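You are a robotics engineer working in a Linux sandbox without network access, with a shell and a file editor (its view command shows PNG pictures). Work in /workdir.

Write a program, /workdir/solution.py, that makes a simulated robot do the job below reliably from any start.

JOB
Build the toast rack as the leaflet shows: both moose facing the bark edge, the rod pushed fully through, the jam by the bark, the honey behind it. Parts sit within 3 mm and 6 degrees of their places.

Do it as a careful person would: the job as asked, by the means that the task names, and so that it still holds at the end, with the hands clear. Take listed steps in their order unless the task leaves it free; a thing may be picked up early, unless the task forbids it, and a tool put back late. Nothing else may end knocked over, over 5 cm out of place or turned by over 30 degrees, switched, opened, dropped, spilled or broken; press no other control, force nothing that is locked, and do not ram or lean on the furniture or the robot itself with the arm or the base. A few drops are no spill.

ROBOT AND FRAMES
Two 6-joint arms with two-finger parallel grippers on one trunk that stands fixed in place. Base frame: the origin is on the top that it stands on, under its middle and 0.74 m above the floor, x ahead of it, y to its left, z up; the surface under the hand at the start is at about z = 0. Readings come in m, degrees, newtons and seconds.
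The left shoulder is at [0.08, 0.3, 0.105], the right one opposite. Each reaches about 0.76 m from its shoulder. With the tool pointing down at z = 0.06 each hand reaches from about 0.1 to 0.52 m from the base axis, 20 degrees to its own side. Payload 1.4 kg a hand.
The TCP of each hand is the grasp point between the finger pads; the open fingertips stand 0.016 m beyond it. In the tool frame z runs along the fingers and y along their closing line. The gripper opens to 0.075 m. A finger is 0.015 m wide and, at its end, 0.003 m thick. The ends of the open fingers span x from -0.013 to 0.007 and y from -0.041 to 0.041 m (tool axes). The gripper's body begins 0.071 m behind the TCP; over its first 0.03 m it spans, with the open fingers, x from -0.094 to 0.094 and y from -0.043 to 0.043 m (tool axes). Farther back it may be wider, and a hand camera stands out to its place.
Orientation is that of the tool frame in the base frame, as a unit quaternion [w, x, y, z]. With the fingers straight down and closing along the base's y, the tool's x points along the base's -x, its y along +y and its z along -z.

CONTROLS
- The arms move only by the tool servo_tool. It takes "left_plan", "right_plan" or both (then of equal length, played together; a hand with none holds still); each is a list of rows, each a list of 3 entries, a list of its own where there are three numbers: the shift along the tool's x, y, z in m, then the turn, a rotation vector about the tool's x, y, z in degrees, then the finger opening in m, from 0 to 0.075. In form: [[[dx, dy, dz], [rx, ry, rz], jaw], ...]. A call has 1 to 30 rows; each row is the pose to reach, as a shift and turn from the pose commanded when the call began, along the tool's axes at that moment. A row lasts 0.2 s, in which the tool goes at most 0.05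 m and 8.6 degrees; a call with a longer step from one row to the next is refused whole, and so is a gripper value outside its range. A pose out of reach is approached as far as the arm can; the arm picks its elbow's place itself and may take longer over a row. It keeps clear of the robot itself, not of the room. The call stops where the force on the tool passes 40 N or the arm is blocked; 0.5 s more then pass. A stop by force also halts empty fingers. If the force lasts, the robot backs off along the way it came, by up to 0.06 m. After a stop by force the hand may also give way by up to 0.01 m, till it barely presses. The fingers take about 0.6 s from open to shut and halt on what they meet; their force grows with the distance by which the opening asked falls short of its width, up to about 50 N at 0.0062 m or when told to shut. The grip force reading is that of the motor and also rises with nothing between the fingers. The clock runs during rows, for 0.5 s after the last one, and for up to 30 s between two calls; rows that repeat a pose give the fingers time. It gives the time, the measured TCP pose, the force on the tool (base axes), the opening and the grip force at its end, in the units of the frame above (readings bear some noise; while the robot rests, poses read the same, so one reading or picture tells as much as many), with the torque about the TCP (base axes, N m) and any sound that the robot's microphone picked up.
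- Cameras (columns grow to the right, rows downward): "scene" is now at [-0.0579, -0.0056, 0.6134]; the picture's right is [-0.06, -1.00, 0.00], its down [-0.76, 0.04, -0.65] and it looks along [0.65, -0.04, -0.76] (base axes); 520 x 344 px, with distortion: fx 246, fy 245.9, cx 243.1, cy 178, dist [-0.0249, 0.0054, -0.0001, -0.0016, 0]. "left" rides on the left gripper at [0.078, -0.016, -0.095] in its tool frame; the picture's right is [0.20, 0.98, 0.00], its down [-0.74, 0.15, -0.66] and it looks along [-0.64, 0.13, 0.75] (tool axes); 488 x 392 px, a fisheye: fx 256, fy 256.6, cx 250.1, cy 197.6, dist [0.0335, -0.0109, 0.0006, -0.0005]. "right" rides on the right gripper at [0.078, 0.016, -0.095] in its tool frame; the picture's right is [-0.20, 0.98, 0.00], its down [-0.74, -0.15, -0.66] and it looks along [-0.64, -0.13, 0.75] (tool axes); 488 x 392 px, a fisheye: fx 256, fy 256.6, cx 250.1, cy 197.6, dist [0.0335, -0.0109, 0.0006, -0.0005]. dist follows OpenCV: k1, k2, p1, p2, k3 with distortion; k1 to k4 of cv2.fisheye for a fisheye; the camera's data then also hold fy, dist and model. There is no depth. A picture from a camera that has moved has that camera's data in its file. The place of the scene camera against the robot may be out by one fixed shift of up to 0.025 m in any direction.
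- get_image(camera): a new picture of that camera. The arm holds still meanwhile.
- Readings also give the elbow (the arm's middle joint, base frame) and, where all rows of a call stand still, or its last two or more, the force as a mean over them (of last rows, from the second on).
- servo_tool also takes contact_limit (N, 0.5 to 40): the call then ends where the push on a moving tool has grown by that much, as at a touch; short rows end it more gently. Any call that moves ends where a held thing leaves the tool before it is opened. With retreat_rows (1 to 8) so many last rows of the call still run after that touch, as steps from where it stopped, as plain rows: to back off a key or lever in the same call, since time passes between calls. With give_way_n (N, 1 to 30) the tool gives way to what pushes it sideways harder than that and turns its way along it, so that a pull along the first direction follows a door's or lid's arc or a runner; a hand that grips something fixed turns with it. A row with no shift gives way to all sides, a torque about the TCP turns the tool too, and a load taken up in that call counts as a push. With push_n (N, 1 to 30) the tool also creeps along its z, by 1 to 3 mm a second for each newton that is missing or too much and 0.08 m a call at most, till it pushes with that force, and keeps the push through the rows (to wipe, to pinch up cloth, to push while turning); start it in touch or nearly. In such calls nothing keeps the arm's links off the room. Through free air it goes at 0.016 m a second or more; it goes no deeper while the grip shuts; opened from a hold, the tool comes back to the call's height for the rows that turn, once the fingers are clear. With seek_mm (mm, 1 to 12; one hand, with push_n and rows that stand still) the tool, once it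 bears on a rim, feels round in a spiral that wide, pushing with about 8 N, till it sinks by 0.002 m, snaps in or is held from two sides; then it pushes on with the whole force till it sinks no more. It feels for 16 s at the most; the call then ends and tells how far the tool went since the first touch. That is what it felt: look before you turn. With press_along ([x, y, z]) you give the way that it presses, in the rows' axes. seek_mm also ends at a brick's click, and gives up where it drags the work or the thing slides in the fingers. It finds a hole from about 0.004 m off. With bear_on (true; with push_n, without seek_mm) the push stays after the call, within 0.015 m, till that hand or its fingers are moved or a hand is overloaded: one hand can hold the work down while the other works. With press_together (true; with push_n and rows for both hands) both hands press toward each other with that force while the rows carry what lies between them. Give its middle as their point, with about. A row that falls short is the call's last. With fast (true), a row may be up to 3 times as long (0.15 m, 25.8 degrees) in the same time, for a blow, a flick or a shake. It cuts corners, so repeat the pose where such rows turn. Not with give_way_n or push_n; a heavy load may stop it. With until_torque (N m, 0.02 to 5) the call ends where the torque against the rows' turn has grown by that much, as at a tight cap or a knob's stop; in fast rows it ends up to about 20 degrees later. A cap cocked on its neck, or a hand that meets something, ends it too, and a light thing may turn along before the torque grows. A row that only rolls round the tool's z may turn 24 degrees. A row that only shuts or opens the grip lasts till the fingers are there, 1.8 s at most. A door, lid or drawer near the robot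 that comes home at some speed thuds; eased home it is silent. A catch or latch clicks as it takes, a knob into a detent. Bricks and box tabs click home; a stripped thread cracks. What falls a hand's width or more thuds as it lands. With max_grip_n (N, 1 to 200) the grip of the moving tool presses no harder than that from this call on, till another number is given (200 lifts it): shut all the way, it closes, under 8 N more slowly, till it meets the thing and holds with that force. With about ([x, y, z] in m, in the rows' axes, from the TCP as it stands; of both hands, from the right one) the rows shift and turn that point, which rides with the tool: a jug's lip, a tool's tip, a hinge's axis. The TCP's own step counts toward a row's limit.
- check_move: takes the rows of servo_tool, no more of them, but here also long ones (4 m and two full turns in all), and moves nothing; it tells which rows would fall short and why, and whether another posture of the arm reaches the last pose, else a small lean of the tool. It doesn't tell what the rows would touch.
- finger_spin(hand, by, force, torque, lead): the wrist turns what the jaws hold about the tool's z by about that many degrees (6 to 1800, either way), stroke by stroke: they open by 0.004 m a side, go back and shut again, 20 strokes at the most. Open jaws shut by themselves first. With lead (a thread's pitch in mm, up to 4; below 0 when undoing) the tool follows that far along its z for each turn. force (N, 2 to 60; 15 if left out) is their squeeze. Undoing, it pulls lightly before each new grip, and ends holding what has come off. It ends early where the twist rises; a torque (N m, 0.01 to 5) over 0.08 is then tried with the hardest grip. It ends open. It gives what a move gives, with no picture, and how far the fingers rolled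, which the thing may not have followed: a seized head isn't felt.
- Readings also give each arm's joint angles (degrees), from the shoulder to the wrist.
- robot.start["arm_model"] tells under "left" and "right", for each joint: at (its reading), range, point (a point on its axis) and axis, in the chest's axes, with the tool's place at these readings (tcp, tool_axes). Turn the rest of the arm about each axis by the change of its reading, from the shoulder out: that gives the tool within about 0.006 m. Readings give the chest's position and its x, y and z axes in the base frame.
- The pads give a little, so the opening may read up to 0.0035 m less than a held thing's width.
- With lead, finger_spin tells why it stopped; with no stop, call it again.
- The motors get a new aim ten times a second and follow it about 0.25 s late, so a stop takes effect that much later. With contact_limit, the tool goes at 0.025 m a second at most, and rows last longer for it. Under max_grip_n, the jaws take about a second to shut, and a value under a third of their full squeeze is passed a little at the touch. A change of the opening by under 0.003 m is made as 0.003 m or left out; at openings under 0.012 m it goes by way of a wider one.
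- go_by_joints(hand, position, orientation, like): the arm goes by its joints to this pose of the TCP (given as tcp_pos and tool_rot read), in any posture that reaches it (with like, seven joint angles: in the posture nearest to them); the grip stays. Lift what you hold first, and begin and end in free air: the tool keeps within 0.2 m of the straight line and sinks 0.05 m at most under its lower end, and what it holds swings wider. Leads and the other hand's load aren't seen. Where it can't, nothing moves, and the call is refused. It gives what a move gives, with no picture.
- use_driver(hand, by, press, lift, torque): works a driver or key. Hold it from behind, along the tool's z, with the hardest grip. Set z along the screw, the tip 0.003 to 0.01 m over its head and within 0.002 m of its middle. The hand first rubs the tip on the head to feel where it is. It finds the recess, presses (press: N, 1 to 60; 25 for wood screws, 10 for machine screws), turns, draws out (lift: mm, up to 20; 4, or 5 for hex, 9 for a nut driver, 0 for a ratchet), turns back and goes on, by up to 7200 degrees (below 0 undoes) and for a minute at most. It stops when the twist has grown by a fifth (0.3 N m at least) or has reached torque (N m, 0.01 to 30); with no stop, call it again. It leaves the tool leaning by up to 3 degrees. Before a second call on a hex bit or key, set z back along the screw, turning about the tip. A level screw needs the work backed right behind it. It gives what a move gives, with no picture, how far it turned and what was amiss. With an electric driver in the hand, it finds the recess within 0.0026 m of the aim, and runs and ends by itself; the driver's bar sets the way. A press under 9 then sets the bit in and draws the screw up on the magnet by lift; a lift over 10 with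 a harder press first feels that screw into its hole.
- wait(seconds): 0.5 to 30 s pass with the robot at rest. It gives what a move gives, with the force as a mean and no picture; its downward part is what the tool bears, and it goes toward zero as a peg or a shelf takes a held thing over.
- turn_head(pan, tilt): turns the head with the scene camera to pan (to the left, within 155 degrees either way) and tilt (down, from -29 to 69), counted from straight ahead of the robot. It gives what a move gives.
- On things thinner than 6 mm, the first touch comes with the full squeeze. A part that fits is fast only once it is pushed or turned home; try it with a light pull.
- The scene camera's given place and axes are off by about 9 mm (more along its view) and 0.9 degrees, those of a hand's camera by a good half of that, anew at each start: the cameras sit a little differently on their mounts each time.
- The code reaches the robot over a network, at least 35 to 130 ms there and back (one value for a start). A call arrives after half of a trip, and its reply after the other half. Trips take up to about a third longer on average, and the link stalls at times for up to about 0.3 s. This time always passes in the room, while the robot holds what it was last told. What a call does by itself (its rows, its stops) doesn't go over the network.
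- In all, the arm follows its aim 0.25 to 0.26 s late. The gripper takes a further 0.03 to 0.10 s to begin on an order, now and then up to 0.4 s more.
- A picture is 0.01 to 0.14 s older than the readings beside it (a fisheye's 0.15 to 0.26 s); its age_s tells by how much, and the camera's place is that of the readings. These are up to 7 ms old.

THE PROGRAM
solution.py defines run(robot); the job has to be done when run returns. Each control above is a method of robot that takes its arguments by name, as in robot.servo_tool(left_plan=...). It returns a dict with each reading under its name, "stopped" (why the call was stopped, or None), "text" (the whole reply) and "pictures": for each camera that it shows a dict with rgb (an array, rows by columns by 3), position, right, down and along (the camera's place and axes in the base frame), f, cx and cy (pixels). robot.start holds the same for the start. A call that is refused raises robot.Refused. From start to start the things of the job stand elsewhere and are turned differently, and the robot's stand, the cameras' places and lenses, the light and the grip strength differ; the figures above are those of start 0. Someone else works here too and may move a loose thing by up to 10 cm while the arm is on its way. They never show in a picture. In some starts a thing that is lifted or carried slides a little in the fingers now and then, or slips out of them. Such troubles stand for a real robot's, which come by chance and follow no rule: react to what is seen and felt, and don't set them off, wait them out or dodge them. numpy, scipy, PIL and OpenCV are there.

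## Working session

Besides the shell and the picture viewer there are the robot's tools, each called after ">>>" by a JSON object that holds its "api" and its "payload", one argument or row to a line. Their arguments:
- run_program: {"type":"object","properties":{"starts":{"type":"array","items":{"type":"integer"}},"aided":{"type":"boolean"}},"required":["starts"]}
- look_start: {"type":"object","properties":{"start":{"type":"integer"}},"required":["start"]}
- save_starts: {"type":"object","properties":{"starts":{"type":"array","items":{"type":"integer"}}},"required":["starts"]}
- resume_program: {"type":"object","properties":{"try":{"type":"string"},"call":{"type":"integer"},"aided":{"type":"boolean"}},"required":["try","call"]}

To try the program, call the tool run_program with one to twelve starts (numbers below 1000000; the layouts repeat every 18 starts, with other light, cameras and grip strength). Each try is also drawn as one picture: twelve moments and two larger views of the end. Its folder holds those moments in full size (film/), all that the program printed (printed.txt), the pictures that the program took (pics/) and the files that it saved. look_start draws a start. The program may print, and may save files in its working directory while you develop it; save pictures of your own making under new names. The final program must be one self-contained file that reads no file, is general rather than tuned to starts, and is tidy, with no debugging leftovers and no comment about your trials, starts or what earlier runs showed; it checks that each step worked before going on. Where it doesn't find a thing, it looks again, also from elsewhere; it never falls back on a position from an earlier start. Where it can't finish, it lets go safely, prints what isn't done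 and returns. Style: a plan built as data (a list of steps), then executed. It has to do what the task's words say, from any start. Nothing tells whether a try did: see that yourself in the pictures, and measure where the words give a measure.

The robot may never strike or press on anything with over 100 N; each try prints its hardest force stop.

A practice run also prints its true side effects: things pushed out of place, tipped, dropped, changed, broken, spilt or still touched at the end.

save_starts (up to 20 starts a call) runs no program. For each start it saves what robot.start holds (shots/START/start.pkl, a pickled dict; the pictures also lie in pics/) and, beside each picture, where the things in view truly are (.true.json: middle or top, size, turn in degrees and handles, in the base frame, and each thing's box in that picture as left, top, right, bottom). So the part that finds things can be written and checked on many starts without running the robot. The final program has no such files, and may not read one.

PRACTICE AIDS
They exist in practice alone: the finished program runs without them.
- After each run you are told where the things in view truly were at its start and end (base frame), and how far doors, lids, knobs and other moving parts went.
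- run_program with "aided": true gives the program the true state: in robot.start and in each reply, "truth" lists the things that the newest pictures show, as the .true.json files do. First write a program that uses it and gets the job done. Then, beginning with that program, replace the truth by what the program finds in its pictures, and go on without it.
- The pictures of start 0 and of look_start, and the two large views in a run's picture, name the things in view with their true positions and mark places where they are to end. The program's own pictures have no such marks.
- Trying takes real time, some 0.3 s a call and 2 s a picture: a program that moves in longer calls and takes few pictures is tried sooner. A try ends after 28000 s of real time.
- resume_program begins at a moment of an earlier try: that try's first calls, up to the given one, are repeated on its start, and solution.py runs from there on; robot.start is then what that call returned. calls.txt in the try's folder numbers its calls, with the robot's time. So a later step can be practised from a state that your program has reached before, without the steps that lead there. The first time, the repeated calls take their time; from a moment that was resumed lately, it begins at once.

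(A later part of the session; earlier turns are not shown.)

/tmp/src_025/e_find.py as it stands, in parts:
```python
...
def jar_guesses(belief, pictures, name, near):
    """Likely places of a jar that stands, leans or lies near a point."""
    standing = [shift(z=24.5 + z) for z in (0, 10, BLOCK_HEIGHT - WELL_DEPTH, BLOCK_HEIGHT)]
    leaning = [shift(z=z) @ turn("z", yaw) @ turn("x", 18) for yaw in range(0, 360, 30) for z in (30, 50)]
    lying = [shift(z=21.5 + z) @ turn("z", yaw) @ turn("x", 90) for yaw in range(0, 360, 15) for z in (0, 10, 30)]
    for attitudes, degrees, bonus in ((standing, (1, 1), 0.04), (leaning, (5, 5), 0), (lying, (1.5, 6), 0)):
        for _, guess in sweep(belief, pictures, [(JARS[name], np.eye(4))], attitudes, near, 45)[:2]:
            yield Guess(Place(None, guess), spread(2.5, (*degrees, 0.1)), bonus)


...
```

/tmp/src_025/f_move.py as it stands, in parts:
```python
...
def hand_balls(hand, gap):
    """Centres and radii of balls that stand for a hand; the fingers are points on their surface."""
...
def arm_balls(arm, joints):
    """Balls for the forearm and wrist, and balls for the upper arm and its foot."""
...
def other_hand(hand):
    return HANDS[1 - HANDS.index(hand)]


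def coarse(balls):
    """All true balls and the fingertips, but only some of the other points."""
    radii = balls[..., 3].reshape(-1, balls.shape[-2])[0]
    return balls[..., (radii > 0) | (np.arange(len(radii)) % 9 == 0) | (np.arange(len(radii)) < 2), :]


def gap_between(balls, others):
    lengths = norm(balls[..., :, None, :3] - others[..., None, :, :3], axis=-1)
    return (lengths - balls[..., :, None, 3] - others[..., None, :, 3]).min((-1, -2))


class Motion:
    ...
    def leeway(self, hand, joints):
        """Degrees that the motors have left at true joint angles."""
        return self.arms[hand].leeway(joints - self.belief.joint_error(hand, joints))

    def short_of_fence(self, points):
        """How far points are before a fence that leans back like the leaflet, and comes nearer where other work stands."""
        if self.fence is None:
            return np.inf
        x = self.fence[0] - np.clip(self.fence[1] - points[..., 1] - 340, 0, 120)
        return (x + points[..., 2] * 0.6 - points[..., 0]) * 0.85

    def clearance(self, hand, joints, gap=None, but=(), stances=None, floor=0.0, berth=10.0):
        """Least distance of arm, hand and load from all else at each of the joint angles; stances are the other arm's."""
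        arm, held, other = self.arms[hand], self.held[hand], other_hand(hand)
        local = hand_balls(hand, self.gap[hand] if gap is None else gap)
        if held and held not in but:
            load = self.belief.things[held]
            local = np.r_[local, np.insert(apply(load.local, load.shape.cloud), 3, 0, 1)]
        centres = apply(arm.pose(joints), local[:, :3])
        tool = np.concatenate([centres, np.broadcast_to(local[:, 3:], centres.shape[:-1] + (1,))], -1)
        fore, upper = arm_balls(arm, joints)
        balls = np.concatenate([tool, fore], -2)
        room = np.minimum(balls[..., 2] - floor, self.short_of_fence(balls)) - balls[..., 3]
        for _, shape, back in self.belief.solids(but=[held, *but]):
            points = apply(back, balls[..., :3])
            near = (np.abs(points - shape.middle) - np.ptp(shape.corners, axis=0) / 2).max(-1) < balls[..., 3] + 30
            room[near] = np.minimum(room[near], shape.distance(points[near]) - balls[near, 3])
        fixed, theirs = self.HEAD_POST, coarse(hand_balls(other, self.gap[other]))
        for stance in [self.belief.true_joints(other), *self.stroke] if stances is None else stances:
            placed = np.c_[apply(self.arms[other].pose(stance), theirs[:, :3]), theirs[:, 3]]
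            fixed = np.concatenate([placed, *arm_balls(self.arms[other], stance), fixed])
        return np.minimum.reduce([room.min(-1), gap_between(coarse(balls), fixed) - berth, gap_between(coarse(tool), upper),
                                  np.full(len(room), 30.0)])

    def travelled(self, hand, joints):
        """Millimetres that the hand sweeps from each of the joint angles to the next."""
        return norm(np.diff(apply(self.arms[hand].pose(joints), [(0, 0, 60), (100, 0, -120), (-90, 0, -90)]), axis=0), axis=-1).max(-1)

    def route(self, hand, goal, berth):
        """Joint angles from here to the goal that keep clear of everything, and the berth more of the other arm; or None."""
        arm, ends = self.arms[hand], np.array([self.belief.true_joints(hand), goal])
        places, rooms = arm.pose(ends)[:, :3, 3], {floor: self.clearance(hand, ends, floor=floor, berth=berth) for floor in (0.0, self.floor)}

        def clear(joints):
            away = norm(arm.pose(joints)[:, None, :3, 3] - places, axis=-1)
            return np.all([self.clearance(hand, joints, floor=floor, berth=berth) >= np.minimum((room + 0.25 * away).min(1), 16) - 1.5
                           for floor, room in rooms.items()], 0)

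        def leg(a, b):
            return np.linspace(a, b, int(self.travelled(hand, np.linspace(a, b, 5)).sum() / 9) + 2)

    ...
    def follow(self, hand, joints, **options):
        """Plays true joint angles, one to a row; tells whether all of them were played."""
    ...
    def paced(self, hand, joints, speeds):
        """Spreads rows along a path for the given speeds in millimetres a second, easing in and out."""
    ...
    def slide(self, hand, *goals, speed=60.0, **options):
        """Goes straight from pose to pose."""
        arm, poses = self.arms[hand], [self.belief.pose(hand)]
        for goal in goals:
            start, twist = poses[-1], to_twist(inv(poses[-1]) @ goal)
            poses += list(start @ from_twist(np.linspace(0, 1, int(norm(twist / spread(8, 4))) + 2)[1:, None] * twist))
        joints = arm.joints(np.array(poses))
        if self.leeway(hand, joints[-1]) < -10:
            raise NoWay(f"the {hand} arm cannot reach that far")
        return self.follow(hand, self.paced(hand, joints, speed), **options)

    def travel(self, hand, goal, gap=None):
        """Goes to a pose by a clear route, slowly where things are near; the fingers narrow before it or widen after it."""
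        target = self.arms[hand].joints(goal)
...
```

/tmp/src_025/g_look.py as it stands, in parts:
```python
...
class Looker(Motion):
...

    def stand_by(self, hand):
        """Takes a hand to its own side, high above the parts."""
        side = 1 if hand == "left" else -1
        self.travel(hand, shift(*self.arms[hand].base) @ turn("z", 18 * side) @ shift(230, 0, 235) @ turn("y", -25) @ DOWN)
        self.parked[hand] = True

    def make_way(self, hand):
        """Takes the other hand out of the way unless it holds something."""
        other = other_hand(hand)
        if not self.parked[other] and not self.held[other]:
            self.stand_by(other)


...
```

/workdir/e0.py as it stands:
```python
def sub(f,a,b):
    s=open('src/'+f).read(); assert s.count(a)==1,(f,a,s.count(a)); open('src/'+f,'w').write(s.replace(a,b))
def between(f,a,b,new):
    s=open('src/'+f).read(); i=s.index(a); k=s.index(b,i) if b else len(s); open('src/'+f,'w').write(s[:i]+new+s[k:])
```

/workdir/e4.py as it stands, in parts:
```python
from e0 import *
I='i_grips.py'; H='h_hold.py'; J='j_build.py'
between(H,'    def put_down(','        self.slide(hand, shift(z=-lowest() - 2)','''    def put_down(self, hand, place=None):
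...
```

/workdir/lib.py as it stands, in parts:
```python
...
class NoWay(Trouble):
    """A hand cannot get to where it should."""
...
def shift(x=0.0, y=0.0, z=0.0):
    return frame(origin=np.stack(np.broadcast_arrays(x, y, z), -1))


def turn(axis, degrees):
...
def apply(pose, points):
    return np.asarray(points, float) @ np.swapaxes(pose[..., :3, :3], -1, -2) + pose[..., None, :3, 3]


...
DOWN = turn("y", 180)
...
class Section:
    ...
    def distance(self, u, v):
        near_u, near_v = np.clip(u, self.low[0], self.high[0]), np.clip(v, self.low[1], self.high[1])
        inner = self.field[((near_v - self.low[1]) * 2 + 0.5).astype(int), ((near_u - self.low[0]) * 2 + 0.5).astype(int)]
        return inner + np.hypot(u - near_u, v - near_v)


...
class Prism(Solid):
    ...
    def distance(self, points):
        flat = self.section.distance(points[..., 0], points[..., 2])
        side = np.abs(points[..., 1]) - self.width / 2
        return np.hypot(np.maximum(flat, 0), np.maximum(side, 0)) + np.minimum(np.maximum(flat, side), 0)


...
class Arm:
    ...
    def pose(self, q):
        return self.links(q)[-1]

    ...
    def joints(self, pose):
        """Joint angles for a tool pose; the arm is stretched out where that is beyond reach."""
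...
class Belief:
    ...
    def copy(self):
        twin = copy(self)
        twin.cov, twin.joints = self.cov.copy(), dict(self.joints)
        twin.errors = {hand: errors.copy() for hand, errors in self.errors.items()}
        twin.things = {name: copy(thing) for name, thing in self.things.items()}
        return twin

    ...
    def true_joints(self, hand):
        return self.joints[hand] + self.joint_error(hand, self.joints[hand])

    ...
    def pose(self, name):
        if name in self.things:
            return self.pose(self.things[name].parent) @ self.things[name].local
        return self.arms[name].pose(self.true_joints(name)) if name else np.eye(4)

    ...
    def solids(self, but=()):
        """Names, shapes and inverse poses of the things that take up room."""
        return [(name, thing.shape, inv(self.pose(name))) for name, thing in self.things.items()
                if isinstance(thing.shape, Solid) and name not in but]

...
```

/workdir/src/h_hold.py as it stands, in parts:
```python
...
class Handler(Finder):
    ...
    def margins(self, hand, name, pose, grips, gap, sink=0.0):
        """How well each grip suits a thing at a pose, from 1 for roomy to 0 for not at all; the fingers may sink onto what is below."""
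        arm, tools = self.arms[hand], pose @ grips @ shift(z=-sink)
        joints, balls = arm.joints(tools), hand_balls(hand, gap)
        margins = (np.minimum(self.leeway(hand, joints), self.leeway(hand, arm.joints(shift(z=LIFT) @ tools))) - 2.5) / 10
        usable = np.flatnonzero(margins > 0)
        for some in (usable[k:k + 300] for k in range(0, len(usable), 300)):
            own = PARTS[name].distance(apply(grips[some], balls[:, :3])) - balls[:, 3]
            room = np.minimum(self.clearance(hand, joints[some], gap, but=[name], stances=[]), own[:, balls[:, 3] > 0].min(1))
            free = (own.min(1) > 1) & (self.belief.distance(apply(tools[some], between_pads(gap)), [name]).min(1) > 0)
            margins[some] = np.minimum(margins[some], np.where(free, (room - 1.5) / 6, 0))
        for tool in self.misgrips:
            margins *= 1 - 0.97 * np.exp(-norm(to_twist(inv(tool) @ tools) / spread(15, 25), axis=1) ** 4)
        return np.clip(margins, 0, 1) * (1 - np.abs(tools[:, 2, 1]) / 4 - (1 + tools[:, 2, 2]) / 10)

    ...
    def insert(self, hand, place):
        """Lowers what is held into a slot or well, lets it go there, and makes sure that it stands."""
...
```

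```bash
cd /workdir && cat src/i_grips.py src/j_build.py src/k_run.py
```

```text
# ---------------------------------------------------------------- choosing grips

# Tool poses in a thing's frame, how well each is liked, the thing's width between the fingers, their opening as they come,
# and how far they may sink onto what is below.
Grips = namedtuple("Grips", "poses likes width gap sink", defaults=(0.0,))

# The turns that leave a thing as it looks, the grips that set it into its place, and others that can pick it up.
Kind = namedtuple("Kind", "turns usual spare")


def edge_grips(x, z, across, width, liking):
    """Grips across two edges of a panel that lies or leans, with the fingertips just past its far face."""
    face, side, lean = combinations((90, -90), (0, 180), range(-45, 61, 10))
    tips = turn("y", lean) @ shift(1, 0, -14)
    tips = shift(z=THICKNESS / 2 + 1.5 - apply(tips, FINGER)[..., 2].max(1)) @ tips
    poses = shift(x, 0, z) @ turn("x", face) @ turn("z", across * np.sign(face) + side) @ tips
    return Grips(poses, liking * (1 - np.abs(lean - 15) / 80) * (1 - z / 150), width, min(width + 16, OPEN - 2), 5.5)


def opposed_edges(shape):
    """Lines across a panel at whose ends the pads bear squarely: middle, direction, length, and how safe the hold is."""
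    rim, lines = along(shape.polygon, 1.0)[0], []
    for angle in range(0, 180, 10):
        axes = turn("z", angle)[:2, :2]
        u, v = (rim @ axes).T
        for offset in np.arange(v.min() + 5, v.max() - 5, 2.0):
            core, pad = u[np.abs(v - offset) < 2.5], u[np.abs(v - offset) < 9]
            slant = max(pad.max() - core.max(), core.min() - pad.min())
            middle = axes @ ((pad.max() + pad.min()) / 2, offset)
            if slant < 2.5 and np.ptp(pad) < 62:
                inward = np.clip(-shape.section.distance(*middle) / 4, 0.05, 1)
                lines.append((*middle, angle - 90, np.ptp(pad), inward * (1 - slant / 4 - abs(np.sin(np.radians(2 * angle))) / 4)))
    kept = []
    for line in sorted(lines, key=lambda line: -line[4]):
        if all(norm(np.subtract(line, other)[:3] / (9, 9, 15)) > 1 for other in kept):
            kept.append(line)
    return kept


def panel_kind(shape):
    top = shape.corners[:, 2].max()
    if shape is MOOSE:
        turns, sides, spots = [0], (0, 180), [(0, 49), (-18, 56), (-22, 67)]
    else:
        turns, sides, spots = [0, 180], (0,), [(0, z) for z in np.arange(46, top - 7, 6)]
    x, z, side, tilt = combinations(spots, sides, range(-20, 75, 5))
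    poses = shift(x, 0, z) @ turn("z", side) @ turn("y", -tilt) @ DOWN
    usual = Grips(poses, 1 - np.abs(tilt - 25) / 250 - (z + np.abs(x)) / 400, THICKNESS, 32.0)
    x, z, side, tilt = combinations(range(-33, 34, 11), (-6, 7, 16, *range(49 if shape is MOOSE else 29, 100, 10)), sides, range(0, 360, 20))
    poses = shift(x, 0, z) @ turn("z", side) @ turn("y", -tilt) @ DOWN @ shift(z=-8)
    inside, behind = shape.section.distance(*apply(poses, [(0, 0, 8), (0, 0, -16)]).T[::2])
    keep = (inside < -4.5) & (behind > 0)
    faces = Grips(poses[keep], 1 - z[keep] / 150, THICKNESS, 32.0)
    edges = [edge_grips(*line) for line in opposed_edges(shape)]
    return Kind(turn("z", turns), usual, [faces, faces._replace(likes=faces.likes / 2, gap=18.0), *edges])


def rod_grips(spots, leans, *sizes):
    z, depth, side, lean = combinations(spots, (0, 180), leans)
    poses = shift(z=z) @ turn("y", 90 - lean) @ turn("z", side) @ shift(z=depth - 16)
    return Grips(poses, 1 - np.abs(lean - 15) / 200 - np.abs(depth - 10) / 15 - np.abs(z - 70) / 200 * (z > 0), *sizes)


def jar_grips(heights, tilts, gap, liking=1.0):
    height, tilt = combinations(heights, tilts)
    likes = 1 - np.abs((tilt + 90) % 180 - 90) / 200 - np.abs(height) / 100
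    return Grips(shift(z=height) @ turn("y", tilt) @ DOWN, likes * liking, 42.6, gap)


AROUND = turn("z", np.arange(0, 360, 10.0))
KINDS = {shape: panel_kind(shape) for shape in (MOOSE, SMALL_FIR, MEDIUM_FIR, TALL_FIR)}
KINDS[ROD] = Kind(AROUND, rod_grips([(-11, 10), (-11, 5)], range(0, 45, 5), 18.0, 44.0),
                  [rod_grips([(z, 4) for z in (45, 75, 105, 135)], range(-30, 31, 15), 7.6, gap, 4.0) for gap in (30.0, 20.0, 15.0)])
END_GRIPS = Grips(turn("x", 90) @ turn("z", [0, 180]) @ shift(z=-6), np.full(2, 0.2), JAR_HEIGHT, 66.0)
KINDS |= {jar: Kind(AROUND, jar_grips((20, 12, 4), range(-60, 61, 15), 68.6),
                    [jar_grips((-18, -10), range(105, 256, 15), 68.6), jar_grips((-14, 0, 14), range(0, 360, 15), 54.0, 0.3), END_GRIPS])
          for jar in JARS.values()}


def best_of(merits):
    return np.unravel_index(merits.argmax(), merits.shape)


class Planner(Handler):
    """Finds grips that take a thing to its goal: at once, by way of a free seat, or from hand to hand."""

    def rate(self, name, poses, grips, gap):
        """The margins at all of a thing's poses, for each hand, each turn of the thing that looks the same, and each grip."""
        turns = KINDS[PARTS[name]].turns
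        around = (turns[:, None] @ grips.poses).reshape(-1, 4, 4)
        margins = [np.min([self.margins(hand, name, pose, around, gap, grips.sink) for pose in poses], 0) for hand in HANDS]
        return np.reshape(margins, (len(HANDS), len(turns), -1))

    def free_seats(self, name):
        """Where a thing can wait for another grip: a panel in an empty seat, a jar on the table between the arms."""
        shape, but = PARTS[name], [*self.held.values(), name]
        if name in JARS:
            seats = [Place(None, shift(x, y, JAR_HEIGHT / 2)) for x in (150, 200) for y in (-40, 20, 80)]
            return [seat for seat in seats if self.belief.distance(apply(shift(z=9) @ seat.local, shape.cloud), but).min() > 8]
        seats = [Place(board, seat @ turn("z", flip)) for board in PACKING for seat in SEATS for flip in (0, 180)[:1 + (shape is MOOSE)]]
        return [seat for seat in seats if self.belief.distance(apply(self.pose_at(seat), shape.cloud), [*PACKING, *self.held.values()]).min() > 5]

    def prospects(self, name, goals, taking):
        """The places to go to first, and for each of them, each hand, turn and usual grip, how well that leads to the goals."""
        usual = KINDS[PARTS[name]].usual
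        places, worth = goals[:1], [self.rate(name, [*map(self.pose_at, goals)], usual, leaving_gap(usual.width))]
        if (taking * worth[0].max(1)).max() < 0.3 and name != "rod":
            places += self.free_seats(name)
            seats = [self.rate(name, [self.pose_at(seat)], usual, usual.gap) for seat in places[1:]]
            for _ in range(2):
                onward = np.max(worth, (0, 2))
                worth[1:] = [0.3 * margins * (margins.max(1) * onward).max() for margins in seats]
        return places, np.array(worth) * usual.likes

    def usual_grip(self, name, choice, places, worth):
        """The usual grip of a choice of hand, turn and number, with the best place for it."""
        (hand, first, number), (turns, usual, _) = choice, KINDS[PARTS[name]]
        which, last = best_of(worth[:, hand, :, number])
        place = Place(places[which].parent, places[which].local @ turns[last] @ inv(turns[first]))
        return Grip(HANDS[hand], turns[first] @ usual.poses[number], usual.width, usual.gap, place)

    def choose_grip(self, name, goals):
        """The best grip to pick a thing up with, and its merit; one without a place is only good for passing the thing on."""
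        (turns, usual, spare), here = KINDS[PARTS[name]], [self.belief.pose(name)]
        taking = self.rate(name, here, usual, usual.gap)
        places, worth = self.prospects(name, goals, taking.max(1))
        merits = taking * worth.max((0, 2))[:, None]
        best = merits.max(), self.usual_grip(name, best_of(merits), places, worth)
        if best[0] < 0.02:
            onward = 0.01 + 0.02 * worth.max((0, 2, 3))[::-1, None, None]
            for grips in (usual, *spare):
                merits = self.rate(name, here, grips, grips.gap) * grips.likes * onward
                hand, first, number = best_of(merits)
                grip = Grip(HANDS[hand], turns[first] @ grips.poses[number], grips.width, grips.gap)
                best = max(best, (merits.max(), grip), key=lambda entry: entry[0])
        return best

    def choose_handover(self, name, goals):
        """A pose for the hand that holds a thing and a grip for the other, a usual one if there is room for it; or None."""
        turns, usual, spare = KINDS[PARTS[name]]
        taker = 1 - HANDS.index(self.holder(name))
        places, worth = self.prospects(name, goals, np.eye(2)[taker, :, None])
        for grips, merits in ((usual, worth[:, taker].max((0, 1))), (spare[0], spare[0].likes), (usual, usual.likes)):
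            around = (turns[:, None] @ grips.poses).reshape(-1, 4, 4)
            found = self.meeting(name, around, np.tile(merits, len(turns)), grips.width, grips.gap)
            if found:
                grip = Grip(HANDS[taker], around[found[1]], grips.width, grips.gap)
                if merits is not grips.likes:
                    grip = self.usual_grip(name, (taker, *divmod(found[1], len(merits))), places, worth)
                return found[0], grip
        return None

    def meeting(self, name, grips, merits, width, gap):
        """A pose for the hand that holds a thing at which the other reaches one of the grips, and that grip's number."""
        giver, local = self.holder(name), self.belief.things[name].local
        taker = other_hand(giver)
        mine, theirs = hand_balls(giver, leaving_gap(self.gap[giver]))[::2], hand_balls(taker, gap)[::2]
        own = (PARTS[name].distance(apply(grips, theirs[:, :3])) - theirs[:, 3]).min(1)
        theirs = np.r_[theirs, hand_balls(taker, width)[1::2]]
        apart = np.array([gap_between(mine, np.c_[apply(local @ grip, theirs[:, :3]), theirs[:, 3]]) for grip in grips])
        merits = merits * np.clip((apart - 15) / 15, 0, 1) * (own > 2)
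        if merits.max() <= 0:
            return None
        poses = frame(Rotation.random(30000, self.rng).as_matrix(), self.rng.uniform((220, -200, 150), (420, 200, 330), (30000, 3)))
        poses = poses[self.leeway(giver, self.arms[giver].joints(poses @ inv(local))) > 8].repeat(20, 0)
        numbers = self.rng.choice(len(grips), len(poses), p=merits ** 2 / (merits ** 2).sum())
        tools = {giver: poses @ inv(local), taker: poses @ grips[numbers]}
        ends = {hand: [self.arms[hand].joints(tools[hand] @ shift(z=-back)) for back in (0, 50)] for hand in HANDS}
        leeway = np.min([self.leeway(hand, joints) for hand in HANDS for joints in ends[hand]], 0)
        scores = np.minimum(leeway, 20) / 20 * merits[numbers] / merits.max() - poses[:, 2, 3] / 1000
        for k in [k for k in np.argsort(-scores)[:300] if leeway[k] > 6]:
            giving, taking = (np.array([joints[k] for joints in ends[hand]]) for hand in (giver, taker))
            if self.clearance(giver, giving).min() > 20 and self.clearance(taker, taking, gap, [name], giving[:1]).min() > 5:
                return tools[giver][k], numbers[k]
        return None

    def fetch(self, name, goals, grip=None):
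        """Gets a thing into a hand with a grip that suits its goals, and gives that grip."""
        for hand in HANDS:
            if self.held[hand] not in (None, name):
                self.put_down(hand)
                self.find_parts()
        for _ in range(8):
            hand = self.holder(name)
            if not hand:
                merit, grip = (1, grip) if grip else self.choose_grip(name, goals)
                note("take", name, merit, grip.hand, grip.pose[:3, 3], grip.pose[:3, 2], grip.width, grip.place and grip.place.parent)
                if merit <= 0:
                    raise Trouble(f"no grip picks the {name} up")
                self.take(name, grip)
            elif not self.grip.place:
                handover = self.choose_handover(name, goals)
                note("pass", handover and (handover[0][:3, 3], handover[1].pose[:3, 3], handover[1].pose[:3, 2], handover[1].place and handover[1].place.parent))
                if handover:
                    self.hand_over(name, *handover)
                else:
                    self.put_down(hand)
            elif self.grip.place.parent in PACKING:
                self.insert(hand, self.grip.place)
            elif not self.grip.place.parent:
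                self.put_down(hand, self.grip.place)
            else:
                return self.grip
            self.find_parts()
            grip = None
        raise Trouble(f"the {name} did not come into a fitting grip")


# ---------------------------------------------------------------- building

class Builder(Planner):
    """Does the steps of the leaflet; a step that is done already is passed over."""

    def standing_in(self, slot):
        return [name for name, shape in PARTS.items() if shape is LINE_UP[slot] and self.stands(name, Place("block", SLOTS[slot]))]

    def fit_panel(self, slot):
        """Sets a panel into a slot, counted from the wells; of two alike it takes the one in hand, a fallen one, or the farther one."""
        if self.standing_in(slot):
            return
        goals, fitted = [Place("block", SLOTS[slot])], sum(map(self.standing_in, range(len(SLOTS))), [])
        loose = [name for name, shape in PARTS.items() if shape is LINE_UP[slot] and name not in fitted]
        loose.sort(key=lambda name: (self.belief.things[name].parent in PACKING, -norm(self.offset(name, Place("block", SLOTS[3]))[:3])))
        name, grip = next(filter(self.holder, loose), None), None
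        if not name:
            options = [(name, *self.choose_grip(name, goals)) for name in loose]
            name, merit, grip = max(options, key=lambda option: min(option[1], 0.35) + (option[1] > 0 and not self.belief.things[option[0]].parent))
            grip = grip if merit > 0 else None
        grip = self.fetch(name, goals, grip)
        self.insert(grip.hand, grip.place)

    def fit_jar(self, name):
        if not self.stands(name, well_of(name)):
            grip = self.fetch(name, [well_of(name)])
            self.insert(grip.hand, grip.place)

    def rod_depth(self):
        return self.offset("rod", rod_at(0))[2]

    def rod_in_holes(self):
        """Tells whether the rod lies in the line of the holes, with its point past the first."""
        ends = apply(inv(self.pose_at(ROD_HOME)) @ self.belief.pose("rod"), [(0, 0, 0), (0, 0, ROD_LENGTH)])
        return self.rod_depth() > 0 and norm(ends[:, :2], axis=1).max() < 5

    def thread_rod(self):
        """Takes the rod by its knob and feeds it through the holes until the panels carry it."""
        if self.rod_in_holes() and not self.holder("rod"):
            return
        belief, grip = self.belief, self.fetch("rod", [rod_at(-15), rod_at(115)])
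        hand, other, roll = grip.hand, other_hand(grip.hand), inv(rod_at(-15).local) @ grip.place.local
        aim = lambda depth: self.pose_at(rod_at(depth)) @ roll
        tool = lambda depth: self.carrying(hand, aim(depth))
        rack = ["block", *self.standing_in(len(SLOTS) - 1)]
        for insist in (True, False):
            self.make_way(hand)
            self.travel(hand, self.way_out(hand, tool(-25)))
            self.doubt_hold(hand, 2)
            self.look(hand, "rod")
            self.slide(hand, tool(-20), speed=40)
            target, yaw = aim(ROD_LENGTH - 40)[:3, 3], yaw_of(belief.pose("block"))
            self.stroke, seen = self.arms[hand].joints(np.array([tool(-5)])), []
            for slant in ((5, 30), (32, 48), (65, 85)):
                for _ in self.views(other, target, 1, distance=(180, 330), slant=slant, heading=(yaw - 55, yaw + 30)):
                    seen += self.look(other, *rack, "rod")
            self.stroke = []
            note("helper", seen)
            if not insist or "rod" in seen and set(rack) & set(seen):
                break
            self.expect("block")
            self.check_hold(hand)
        for _ in range(4):
            self.slide(hand, tool(-6), speed=20, contact_limit=10)
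            self.look(other, *rack, "rod")
            miss = to_twist(inv(aim(ROD_LENGTH - 6)) @ belief.pose("rod") @ shift(z=ROD_LENGTH))
            note("rod", miss * (1, 1, 1, 57.3, 57.3, 57.3))
            if within(miss, (1.2, 1.2, 4), (0.8, 0.8, 10)):
                break
        self.stand_by(other)
        for depth in (20, 50, 82, 115):
            self.slide(hand, tool(depth), speed=20, contact_limit=10)
            self.look(hand, "block")
            note("rod", depth, self.rod_depth(), self.reply[hand + "_ft_force"])
            if self.rod_depth() < depth - 6:
                self.missing.update(self.standing_in(len(SLOTS) - 1 - int(np.clip(round(self.rod_depth() / PITCH), 0, 4))))
                self.slide(hand, tool(-20), speed=30)
                self.doubt_hold(hand, 3)
                belief.loosen("block", 2 * JOLT)
                raise Trouble("the rod caught on a panel")
        belief.put("rod", "block", rod_at(self.rod_depth()).local, spread((0.7, 0.7, 2), (0.7, 0.7, 0.1)))
        self.release(hand)
        seen = self.look(hand, "rod")
        note("left", seen, self.offset("rod", ROD_HOME) * (1, 1, 1, 57.3, 57.3, 57.3))
        if not seen:
            self.locate("rod")
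        if not self.rod_in_holes():
            raise Trouble("the rod missed the holes")

    def push_rod(self):
        """Pushes the knob home with shut fingers, and measures from the side what is left."""
        belief, tips, extra = self.belief, hand_balls("left", 0), 6.0
        side, lean = combinations((0, 90, 180, 270), range(5, 55, 5))
        poses = turn("y", 90 - lean) @ turn("z", side) @ shift(z=-12)
        points = apply(poses, tips[tips[:, 3] == 0, :3])
        lead = np.where(norm(points[..., :2], axis=-1) < 9, points[..., 2], -99).max(1)
        pushes = Grips(shift(z=-KNOB_LENGTH - lead - 8) @ poses, 1 - np.abs(lean - 30) / 200, 0.0, 0.0)
        for _ in range(4):
            if self.rod_depth() > ROD_LENGTH - 1.6:
                return
            merits = self.rate("rod", [self.pose_at(rod_at(depth)) for depth in (self.rod_depth(), ROD_LENGTH + 8)], pushes, 0.0) * pushes.likes
            if merits.max() <= 0:
                raise Trouble("no hand reaches the knob")
            which, roll, number = best_of(merits)
            hand, tool = HANDS[which], lambda depth: self.pose_at(rod_at(depth)) @ AROUND[roll] @ pushes.poses[number]
            self.make_way(hand)
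            self.travel(hand, self.way_out(hand, tool(self.rod_depth()), 0.0), 0.0)
            self.look(hand, "block", "rod")
            self.slide(hand, tool(self.rod_depth()), speed=40)
            self.look(hand, "block")
            self.slide(hand, tool(self.rod_depth() + 4), tool(ROD_LENGTH + 8 + extra), speed=20, contact_limit=10)
            note("push", extra, to_twist(inv(tool(ROD_LENGTH + 8)) @ belief.pose(hand))[:3] @ pushes.poses[number, :3, :3].T)
            self.slide(hand, tool(ROD_LENGTH - 8), speed=40)
            self.withdraw(hand)
            belief.loosen("block", JOLT)
            belief.put("rod", "block", ROD_HOME.local, spread((0.7, 0.7, 4), (0.5, 0.5, 0.1)))
            yaw, seen = yaw_of(belief.pose("block")), []
            for _ in self.views(hand, self.pose_at(ROD_HOME)[:3, 3], 2, distance=(130, 260), slant=(20, 70), heading=(yaw, yaw + 45)):
                seen += self.look(hand, "block", "rod")
                note("pushed", seen, self.offset("rod", ROD_HOME) * (1, 1, 1, 57.3, 57.3, 57.3))
            if "rod" not in seen:
                self.expect("rod")
            belief.things["rod"].local = belief.things["rod"].local @ shift(z=min(ROD_LENGTH - self.rod_depth(), 0))
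            extra += np.clip(ROD_LENGTH - self.rod_depth() - 0.6, 0, 2.5)
        if self.rod_depth() < ROD_LENGTH - 2.5:
            raise Trouble("the rod stands out")

    def inspect(self):
        """Looks the finished rack over from several sides."""
        target, seen = self.belief.middle("block") + (0, 0, 40), []
        for name in PARTS:
            self.belief.loosen(name, spread(0.7, (1, 1, 0.5)))
        for hand in HANDS:
            for _ in self.views(hand, target, 2, distance=(200, 340), slant=(25, 65)):
                seen += self.snap(hand, "block", *PARTS)
        note("inspect", {name: seen.count(name) for name in PARTS})
        for name in PARTS:
            if name not in seen and PARTS[name] not in LINE_UP[1:-1]:
                self.expect(name)
        if not (all(map(self.standing_in, range(len(SLOTS)))) and all(self.stands(name, well_of(name)) for name in JARS)
                and self.stands("rod", ROD_HOME)):
            raise Trouble("a part is off its place")

    def clear_hands(self):
        for hand in HANDS:
            if not self.parked[hand]:
                self.withdraw(hand)
                self.stand_by(hand)

    def recover(self, trouble):
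        """Draws both hands out of any tight spot after a step has failed, and gives up a grip that led nowhere."""
        self.stroke = []
        for hand in self.calibrated:
            with suppress(NoWay):
                self.withdraw(hand)
        if self.grip and isinstance(trouble, NoWay):
            self.grip = self.grip._replace(place=None)
            for hand in (*HANDS, HANDS[0]):
                with suppress(NoWay):
                    self.stand_by(hand)

    def give_up(self):
        """Sets down whatever is held and takes the hands away."""
        for hand in HANDS:
            with suppress(Trouble, self.robot.Refused):
                if self.held[hand]:
                    self.put_down(hand)
        with suppress(Trouble, self.robot.Refused):
            self.clear_hands()


# ---------------------------------------------------------------- the plan

Step = namedtuple("Step", "words action arguments")

PLAN = [
    Step("find the block", Builder.prepare, ()),
    Step("find the parts", Builder.find_parts, ()),
    Step("set a moose into slot 1, facing the bark", Builder.fit_panel, (0,)),
    Step("set a small fir into slot 2", Builder.fit_panel, (1,)),
    Step("set a small fir into slot 6", Builder.fit_panel, (5,)),
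    Step("set a medium fir into slot 3", Builder.fit_panel, (2,)),
    Step("set a medium fir into slot 5", Builder.fit_panel, (4,)),
    Step("set the tall fir into slot 4", Builder.fit_panel, (3,)),
    Step("set a moose into slot 7, facing the bark", Builder.fit_panel, (6,)),
    Step("thread the rod through the panels", Builder.thread_rod, ()),
    Step("push the rod home", Builder.push_rod, ()),
    Step("set the jam into the well by the bark", Builder.fit_jar, ("jam",)),
    Step("set the honey into the well behind it", Builder.fit_jar, ("honey",)),
    Step("look the rack over", Builder.inspect, ()),
    Step("take the hands away", Builder.clear_hands, ()),
]
SETBACKS = 18


def run(robot):
    """Works through the plan, and through it again after each setback."""
    builder, reached, setback = Builder(robot), 0, None
    for _ in range(SETBACKS):
        try:
            if setback:
                builder.recover(setback)
            for number, step in enumerate(PLAN):
                reached = number if number > 1 or reached < 2 else reached
                step.action(builder, *step.arguments)
            print("The toast rack is built.")
            return
        except (Trouble, robot.Refused, LookupError, ValueError) as trouble:
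            setback = trouble
            print(f"Setback at '{PLAN[reached].words}': {trouble}")
    builder.give_up()
    print("Not done:", "; ".join(step.words for step in PLAN[reached:]))
```

```bash
cd /workdir && cat > e40.py <<'EOF'
from e0 import *
between('f_move.py', '    def short_of_fence', '    def travelled', '''    def short_of_fence(self, points):
        """How far points are inside a fence that leans back like the leaflet, comes nearer where other work stands, and runs along the wall."""
        if self.fence is None:
            return np.inf
        x = self.fence[0] - np.clip(self.fence[1] - points[..., 1] - 340, 0, 120)
        return np.minimum((x + points[..., 2] * 0.6 - points[..., 0]) * 0.85, self.fence[1] + 600 - points[..., 1])

    def distances(self, hand, joints, gap=None, but=(), stances=None, floor=0.0, berth=10.0):
        """How far arm, hand and load are at each of the joint angles: from things, floor, fence, the other arm's stances, and itself."""
        arm, held, other = self.arms[hand], self.held[hand], other_hand(hand)
        local = hand_balls(hand, self.gap[hand] if gap is None else gap)
        if held and held not in but:
            load = self.belief.things[held]
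            local = np.r_[local, np.insert(apply(load.local, load.shape.cloud), 3, 0, 1)]
        centres = apply(arm.pose(joints), local[:, :3])
        tool = np.concatenate([centres, np.broadcast_to(local[:, 3:], centres.shape[:-1] + (1,))], -1)
        fore, upper = arm_balls(arm, joints)
        balls = np.concatenate([tool, fore], -2)
        heights = balls[..., 2] - balls[..., 3]
        room = heights.copy()
        for _, shape, back in self.belief.solids(but=[held, *but]):
            points = apply(back, balls[..., :3])
            near = (np.abs(points - shape.middle) - np.ptp(shape.corners, axis=0) / 2).max(-1) < balls[..., 3] + 30
            room[near] = np.minimum(room[near], shape.distance(points[near]) - balls[near, 3])
        fixed, theirs = self.HEAD_POST, coarse(hand_balls(other, self.gap[other]))
        for stance in [self.belief.true_joints(other), *self.stroke] if stances is None else stances:
            placed = np.c_[apply(self.arms[other].pose(stance), theirs[:, :3]), theirs[:, 3]]
            fixed = np.concatenate([placed, *arm_balls(self.arms[other], stance), fixed])
        return np.minimum([room.min(-1), heights.min(-1) - floor, (self.short_of_fence(balls) - balls[..., 3]).min(-1),
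                           gap_between(coarse(balls), fixed) - berth, gap_between(coarse(tool), upper)], 30.0)

    def clearance(self, *arguments, **options):
        return self.distances(*arguments, **options).min(0)

''')
between('f_move.py', '        places, rooms = arm.pose(ends)', '        def leg(a, b)', '''        places, rooms = arm.pose(ends)[:, :3, 3], self.distances(hand, ends, floor=self.floor, berth=berth)

        def clear(joints):
            away = norm(arm.pose(joints)[:, None, :3, 3] - places, axis=-1)
            needed = np.minimum((rooms[:, None] + 0.25 * away).min(-1), 16) - 1.5
            return (self.distances(hand, joints, floor=self.floor, berth=berth) >= needed).all(0)

''')
between('g_look.py', '    def stand_by', '    def make_way', '''    def parking(self, hand):
        """A pose on a hand's own side, high above the parts."""
        return shift(*self.arms[hand].base) @ turn("z", 18 if hand == "left" else -18) @ shift(230, 0, 235) @ turn("y", -25) @ DOWN

    def stand_by(self, hand):
        self.travel(hand, self.parking(hand))
        self.parked[hand] = True

''')
sub('h_hold.py', '''        joints, balls = arm.joints(tools), hand_balls(hand, gap)
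''', '''        joints, balls = arm.joints(tools), hand_balls(hand, gap)
        parked = self.arms[other_hand(hand)].joints(self.parking(other_hand(hand)))
''')
sub('h_hold.py', 'but=[name], stances=[]), own', 'but=[name], stances=[parked]), own')
EOF
python e40.py && ./build.sh && cat t8.py | head -60; grep -c "out of reach" runs/025_start*/calls.txt runs/024_start*/calls.txt | head -30; head -5 runs/025_start56/calls.txt
```

```text
"""offline whole job with a kinematic fake and perfect sight"""
from fake import *
import lib
NOTES=[]
lib.note=lambda *a:NOTES.append(a); lib.FORCE_CORNER=0
Belief.observe=lambda s,*a,**k:1.0
Motion.picture=lambda s,h:type('P',(),dict(hand=h,joints=dict(s.joints)))()
Finder.fit_best=lambda *a:True
def make(n):
    f=Fake(n); j=Builder(f); furnish(j,n); j.calibrated=set(HANDS); j.surveyed=set(HANDS); j.missing=set(); j.fence=j.belief.pose('leaflet')[:2,3]+(60,0)
    og=Handler.grasp
    W=j.W={h:0 for h in HANDS}; f.width=lambda h:W[h]/1000
    def grasp(name,grip): W[grip.hand]=grip.width-.7; og(j,name,grip)
    def release(hand): Handler.release(j,hand); W[hand]=0
    j.grasp=grasp; j.release=release
    for h in HANDS: j.rise(h)
    return j
if __name__=='__main__':
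  for n in map(int,sys.argv[1:]):
    t=time.process_time(); j=make(n); NOTES.clear()
    try:
        for step in PLAN:
            if step.arguments and step.arguments[0] in JARS and step.arguments[0] not in j.belief.things: continue
            if step.action is Builder.inspect and not JARS.keys()<=j.belief.things.keys(): continue
            step.action(j,*step.arguments)
    except Trouble as e: print('TROUBLE',step.words,e)
    print(n,f'cpu {time.process_time()-t:.0f} rows {j.robot.rows}',' '.join(f"{a[3][0]}{a[2]:.2f}"+('' if a[7]=='block' else '*' if a[7] else '!') for a in NOTES if a[0]=='take'),flush=True)
runs/025_start56/calls.txt:0
runs/025_start57/calls.txt:0
runs/025_start58/calls.txt:0
runs/025_start59/calls.txt:0
runs/025_start60/calls.txt:0
runs/025_start61/calls.txt:0
runs/025_start62/calls.txt:0
runs/025_start63/calls.txt:0
runs/025_start64/calls.txt:0
runs/025_start65/calls.txt:0
runs/025_start66/calls.txt:0
runs/025_start67/calls.txt:0
1 1.8 s servo_tool
2 3.6 s servo_tool
3 6.7 s servo_tool
4 7.8 s wait
5 7.9 s get_imagegrep: runs/024_start*/calls.txt: No such file or directory
```

```bash
cd /workdir && cat src/z_dev.py | head -100; cat x3.py; cat t17.py
```

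```text
# ================================================================ DEV ONLY
import pickle as _pk, time as _time, traceback as _tb, zlib as _z
np.set_printoptions(precision=1, suppress=True, linewidth=200)
FORCE_CORNER = 0; DROPS = {}; UNTIL = None
_LOG = []; _EV = []; _JOB = []; _T0 = _time.process_time(); _ARM = []
class _Rec:
    def __init__(s, robot): s._r = robot; s.start = robot.start; s.Refused = robot.Refused; _LOG.append(('start', {}, robot.start))
    def __getattr__(s, name):
        def call(**k):
            r = getattr(s._r, name)(**k); _LOG.append((name, k, r))
            if r.get('stopped') or any('out of reach' in a for a in r): note('STOP', (r.get('stopped') or '')[15:75], [a for a in r if 'reach' in a])
            return r
        return call
def note(*a):
    t = ' '.join(str(np.round(x, 2)) if isinstance(x, float) else str(x) for x in a); _EV.append(dict(kind='note', n=len(_LOG) - 1, text=t))
_print = print
def print(*a): note(*a); _print(len(_LOG) - 1, *a)
say = print
_pi = Picture.__init__
def _pinit(s, *a): _pi(s, *a); s.n = len(_LOG) - 1
Picture.__init__ = _pinit
_fo = fit_outline; _last = {}
def fit_outline(picture, shape, pose, cov, visible, guess=None):
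    f = _fo(picture, shape, pose, cov, visible, guess); now = pose @ from_twist(f.twist)
    o = visible(picture.outline(shape, now), f.twist); d = dict(fit=tuple(f), pose=now, maha=f.twist @ np.linalg.solve(cov, f.twist), sd=np.sqrt(np.diag(cov)))
    if len(o.points):
        px, n = picture.trace(o, now); off, found = picture.edges(px, n, o.tones, 2.0); d.update(px=px.astype('f4'), off=off.astype('f4'), found=found)
    _last.clear(); _last.update(d); return f
_ob = Belief.observe
def _observe(s, picture, name, *a, **k):
    ok = _ob(s, picture, name, *a, **k); _EV.append(dict(_last, kind='fit', n=len(_LOG) - 1, pic=picture.n, hand=picture.hand, name=name, ok=ok, joints=picture.joints, gap=picture.gaps, trial=s is not _JOB[0].belief,
        poses={t: s.pose(t) for t in [name, *HANDS]})); return ok
Belief.observe = _observe
def _state(j):
    b = j.belief; shapes = {id(v): k for k, v in globals().items() if isinstance(v, Solid)}
    th = {n: (t.parent, t.local, n if n in JARS else shapes.get(id(t.shape)), t.rows) for n, t in b.things.items()}
    keep = {k: v for k, v in j.__dict__.items() if k not in ('robot', 'arms', 'belief', 'album', 'reply', 'rng', 'grip')}
    g = getattr(j, 'grip', None)
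    return _pk.loads(_pk.dumps(dict(things=th, cov=b.cov, errors=b.errors, joints=b.joints, attrs=keep, grip=g and (*g[:4], g.place and tuple(g.place)), start={k: _START[0][k] for k in ('arm_model', 'chest position')})))
def _dump(j, tag): _pk.dump(_state(j), open(f'cp_{tag}_{len(_LOG) - 1}.pkl', 'wb'))
_fl = Finder.fit_loose
def _fit_loose(j, name, near):
    cv = j.close_views; pictures = cv(near, 3, distance=(200, 380)); j.close_views = lambda *a, **k: pictures
    e = dict(kind='loose', n=len(_LOG) - 1, name=name, near=near, pics=[(p.n, p.hand, p.joints, p.gaps) for p in pictures]); del j.close_views; e['state'] = _state(j); _EV.append(e)
    j.close_views = lambda *a, **k: pictures
    try: e['ok'] = _fl(j, name, near)
    finally: del j.close_views
    e['pose'] = j.belief.pose(name) if e['ok'] else None
    note('loose', name, near, e['ok'], *([j.belief.middle(name), e['pose'][:3, 1], e['pose'][:3, 2], j.belief.things[name].parent] if e['ok'] else [])); return e['ok']
Finder.fit_loose = _fit_loose
def _save():
    job = _JOB[0] if _JOB else None
    state = dict(errors=job.belief.errors, poses={t: job.belief.pose(t) for t in job.belief.things}) if job else {}
    _pk.dump(dict(log=_LOG, ev=_EV, state=state), open('log.pkl', 'wb')); _print('cpu', round(_time.process_time() - _T0), 'calls', len(_LOG), 'time', round(max(e[2].get('time', 0) for e in _LOG)))
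_START = []; _bi = Builder.__init__
def _binit(j, robot):
    _JOB.append(j)
    if '_CP' not in globals(): _START.append(robot.start); return _bi(j, robot)
    S = _pk.loads(_CP); _START.append(S['start']); j.stroke = []; j.last_seen = {}; j.missing = set(); j.calibrated = set(HANDS); j.surveyed = set(HANDS); S['attrs'].pop('floor', 0)
    j.__dict__.update(S['attrs']); j.robot = robot; j.album = deque(maxlen=20); j.rng = np.random.default_rng(0)
    g = S.get('grip'); j.misgrips = deque(maxlen=6); j.grip = g and Grip(*g[:3], g[3] if len(g) > 4 else 32.0, g[-1] and Place(*g[-1]))
    j.arms = {h: Arm(S['start'], h) for h in HANDS}; b = j.belief = Belief(j.arms); b.cov, b.errors, b.joints = S['cov'], S['errors'], S['joints']
    b.things = {n: Thing(p, l, JARS.get(s) or globals().get(s or ''), r) for n, (p, l, s, r) in S['things'].items()}; j.missing |= PARTS.keys() - b.things.keys(); j.moved = True; j.rest()
Builder.__init__ = _binit
class _Halt(Exception): pass
def _wrap(number, step):
    def action(j, *a):
        n = len(_LOG); _ARM[:] = [number]; step.action(j, *a)
        if len(_LOG) > n: _dump(j, f'step{number}')
        if number == UNTIL: raise _Halt
    return step._replace(action=action)
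PLAN = [_wrap(*e) for e in enumerate(PLAN)]
_lw = Handler.lower; _lowered = []
def _lower(j, hand, place, aside, corner):
    name = j.held[hand]
    if FORCE_CORNER and name not in JARS and not corner: corner = j.free_corner(hand, place, 0)
    _lw(j, hand, place, aside, corner)
Handler.lower = _lower
_rec = Builder.recover
def _recover(j, t): _dump(j, 'trouble'); _rec(j, t)
Builder.recover = _recover
_fw = Motion.follow
def _follow(j, hand, joints, **options):
    """DROPS: step number -> share of the carry after which the fingers let go."""
    import sys
    if j.held[hand] and _ARM and _ARM[0] in DROPS and sys._getframe(1).f_code.co_name == 'travel':
        k = max(1, int(len(joints) * DROPS.pop(_ARM[0]))); name, j.held[hand] = j.held[hand], None
        _fw(j, hand, joints[:k]); j.set_gap(hand, j.gap[hand] + 14); j.robot.wait(seconds=1.0); j.set_gap(hand, 0.0); j.held[hand] = name; say('DROP', name, j.belief.middle(name)); j.read(j.reply)
    return _fw(j, hand, joints, **options)
Motion.follow = _follow
_run = run
def run(robot):
    try: (globals().get('experiment') or _run)(_Rec(robot))
    except _Halt: pass
    except Exception: _print(_tb.format_exc()[-1500:])
    finally: _save()
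FORCE_CORNER=1
def experiment(robot):
    r=np.random.default_rng(int(robot.start['pictures']['left']['rgb'].sum()))
    for k in r.choice(np.arange(2,9),3,replace=False): DROPS[int(k)]=r.uniform(.15,.95)
    for k in (9,11,12): DROPS[k]=r.uniform(.15,.95)
    _run(robot)
from lo import *
D=load(sys.argv[1]); ids=[int(x) for x in sys.argv[2:]]; ims=[]
for e in D['ev']:
    if e['kind']=='loose' and e['n'] in ids:
        b=belief_of(e['state']); pics=pictures_of(D,e); name=e['name']; R=[]
        for place,sigma,bonus,about in (jar_guesses if name in JARS else flat_guesses)(b,pics,name,e['near']):
            t=b.copy(); t.put(name,*place,sigma,PARTS[name],about); g=t.pose(name); sh=[round(float(t.observe(p,name,.3)),2) for p in pics]
            print(e['n'],place.parent,round(bonus,2),sh,t.middle(name),t.pose(name)[:3,2].round(2).tolist()); R.append((np.mean(sh)+bonus,t))
        t=max(R,key=lambda r:r[0])[1]
        for p,(n,*_) in zip(pics,e['pics']):
            cam=t.camera(p); pose=inv(cam)@t.pose(name); o=t.unhidden(name,cam[:3,3])(p.outline(PARTS[name],pose),np.zeros(6)); im=(255*(p.rgb[...,::-1]/255)**.7).astype(np.uint8); m=p.project(apply(pose,[PARTS[name].middle]))[0]
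            im=cv2.warpAffine(im,np.array([[2,0,200-2*m[0]],[0,2,200-2*m[1]]]),(400,400))
            if len(o.points):
                for x in p.trace(o,pose)[0]: cv2.circle(im,tuple(np.round((x-m)*2+200).astype(int).tolist()),1,(0,255,255),-1)
            ims.append(np.ascontiguousarray(im[::-1,::-1]))
sheet(ims,3)
```

```bash
cd /workdir && ls runs | tail -32 | tr '\n' ' '; for r in 025_start{56..67}; do echo -n "$r: "; python show.py $r notes 2>/dev/null | grep -c "out of reach"; done; (python t8.py 0 1 2 3 4 5 6 7 8 > t8a.txt 2>&1 &) ; python t8.py 9 10 11 12 13 14 15 16 17 > t8b.txt 2>&1; sleep 20; cat t8a.txt t8b.txt
```

```text
021_start49 021_start50 021_start51 021_start52 021_start53 021_start54 021_start55 022_start48 023_start47 023_start53 023_start55 025_start56 025_start57 025_start58 025_start59 025_start60 025_start61 025_start62 025_start63 025_start64 025_start65 025_start66 025_start67 026_start57 026_start67 027_start57 028_start100 028_start101 028_start102 028_start103 028_start104 028_start105 025_start56: 0
025_start57: 0
025_start58: 0
025_start59: 0
025_start60: 0
025_start61: 0
025_start62: 0
025_start63: 0
025_start64: 0
025_start65: 0
025_start66: 0
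025_start67: 0
0 cpu 17 rows 1180 l1.00 r1.00 r1.00 r1.00 r1.00 l1.00 l1.00 r0.95 l0.80 l0.80
1 cpu 15 rows 1304 l1.00 l1.00 r1.00 r1.00 l1.00 l1.00 l1.00* r0.80 r0.56 l0.80 l0.80
2 cpu 15 rows 1317 l1.00 l1.00 l1.00 r1.00 l1.00 l1.00 l1.00* r0.77 r0.74 l0.80 l0.79
3 cpu 18 rows 1241 l1.00 l1.00 r1.00 r1.00 r1.00 l1.00* l0.78 l1.00 r0.74 l0.80 l0.80
4 cpu 17 rows 1283 l1.00 l1.00 r1.00 l1.00 l1.00 l1.00 l1.00* l0.80 r0.74 l0.80 l0.80
5 cpu 16 rows 1285 l1.00 l1.00 l1.00 r1.00 l1.00 l1.00 l1.00* r0.77 r0.74 l0.72 l0.80
6 cpu 16 rows 1230 l1.00 l1.00 r1.00 r1.00 r1.00 l1.00* l0.78 l1.00 r0.74 l0.80 l0.80
7 cpu 15 rows 1272 l1.00 l1.00 r1.00 r1.00 r1.00 l1.00 l1.00* r0.80 r0.74 l0.80 l0.80
8 cpu 15 rows 1065 l1.00 r1.00 r1.00 r1.00 r1.00 r1.00 l1.00 r0.91 l0.80
9 cpu 14 rows 1237 l1.00 l1.00 l1.00 l1.00 l1.00 l1.00 l1.00* r0.75 r0.74 l0.80 l0.80
10 cpu 20 rows 1204 l1.00 r1.00 r1.00 r1.00 r1.00 r1.00 l1.00 r0.95 l0.80 l0.80
11 cpu 16 rows 1291 l1.00 l1.00 r1.00 r1.00 r1.00 l1.00 l1.00* r0.80 r0.74 l0.80 l0.80
12 cpu 17 rows 1333 l1.00 r1.00 r1.00 r1.00 r1.00 l1.00* l0.78 l1.00 r0.74 l0.80 l0.80
13 cpu 21 rows 1335 l1.00 r1.00 r1.00 r1.00 r1.00 r1.00 l1.00* r0.58 r0.91 l0.80 l0.80
14 cpu 20 rows 1208 l1.00 r1.00 r1.00 r1.00 r1.00 r1.00 l1.00 r0.95 l0.80 l0.80
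15 cpu 17 rows 1260 l1.00 l1.00 r1.00 r1.00 r1.00 l1.00* l0.78 l1.00 r0.74 l0.80 l0.80
16 cpu 19 rows 1223 l1.00 r1.00 r1.00 r1.00 r1.00 r1.00 l1.00 r0.95 l0.80 l0.35
17 cpu 14 rows 1213 l1.00 r1.00 r1.00 r1.00 r1.00 r1.00 l1.00 r0.91 l0.80 l0.67
```

```bash
cd /workdir && grep -n "= self.slide\|if self.slide\|if not self.slide\|return self.slide" src/*.py; cat > e41.py <<'EOF'
from e0 import *
sub('f_move.py', '''        if self.leeway(hand, joints[-1]) < -10:
            raise NoWay(f"the {hand} arm cannot reach that far")
        return self.follow(hand, self.paced(hand, joints, speed), **options)
''', '''        if self.leeway(hand, joints[-1]) < -10:
            raise NoWay(f"the {hand} arm cannot reach that far")
        if not self.follow(hand, self.paced(hand, joints, speed), **options) and not self.reply["stopped"]:
            if norm((self.belief.pose(hand) - poses[-1])[:3, 3]) > 12:
                raise NoWay(f"the {hand} arm fell short")
''')
sub('e_find.py', '''    leaning = [shift(z=z) @ turn("z", yaw) @ turn("x", 18) for yaw in range(0, 360, 30) for z in (30, 50)]
''', '''    leaning = [shift(z=z) @ turn("z", yaw) @ turn("x", 18) for yaw in range(0, 360, 30) for z in (30, 50)]
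    tipped = [shift(z=z) @ turn("z", yaw) @ turn("x", tilt) for yaw in range(0, 360, 20) for tilt in (42, 66) for z in (32, 52)]
''')
sub('e_find.py', '''(leaning, (5, 5), 0), (lying, (1.5, 6), 0)):''', '''(leaning, (5, 5), 0), (tipped, (7, 7), -0.02), (lying, (1.5, 6), 0)):''')
EOF
python e41.py && ./build.sh && python show.py 028_start102 notes | grep -n "loose jam" | head; time python t17.py 028_start102 653
```

```text
1:76 # loose jam [136.6 187.2  25. ] True [143.8 176.8  26.7] [-0.  1.  0.] [-0. -0.  1.] None
192:653 # loose jam [314.2 137.   25. ] False
193:662 # loose jam [388.6 116.8  25. ] False
194:671 # loose jam [366.1 154.2  25. ] False
195:686 # loose jam [316.9 137.9  25. ] False
196:695 # loose jam [386.9  99.9  25. ] False
197:704 # loose jam [362.4 142.7  25. ] False
198:719 # loose jam [317.9 127.4  25. ] False
199:728 # loose jam [390.3 115.4  25. ] False
200:737 # loose jam [368.3 154.3  25. ] False
653 None 0.04 [0.0, 0.43, 0.0] [325.1 134.9  38.6] [-0.01, -0.01, 1.0]
653 None 0.04 [0.0, 0.39, 0.0] [315.4 147.2  53.8] [0.01, -0.0, 1.0]
653 None 0 [0.39, 0.0, 0.0] [320.9 139.7  46.5] [-0.06, -0.32, 0.95]
653 None 0 [0.43, 0.0, 0.0] [316.8 139.2  49.6] [0.14, -0.34, 0.93]
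653 None -0.02 [0.62, 0.71, 0.67] [318.2 138.8  50.7] [0.79, -0.44, 0.42]
653 None -0.02 [0.61, 0.69, 0.66] [319.  138.3  50.1] [0.79, -0.45, 0.42]
653 None 0 [0.38, 0.0, 0.0] [322.4 137.2  47.7] [-0.92, 0.39, -0.0]
653 None 0 [0.53, 0.35, 0.0] [319.7 139.   44.5] [0.93, -0.37, 0.06]
real	0m3.145s
user	0m2.945s
sys	0m0.423s
```

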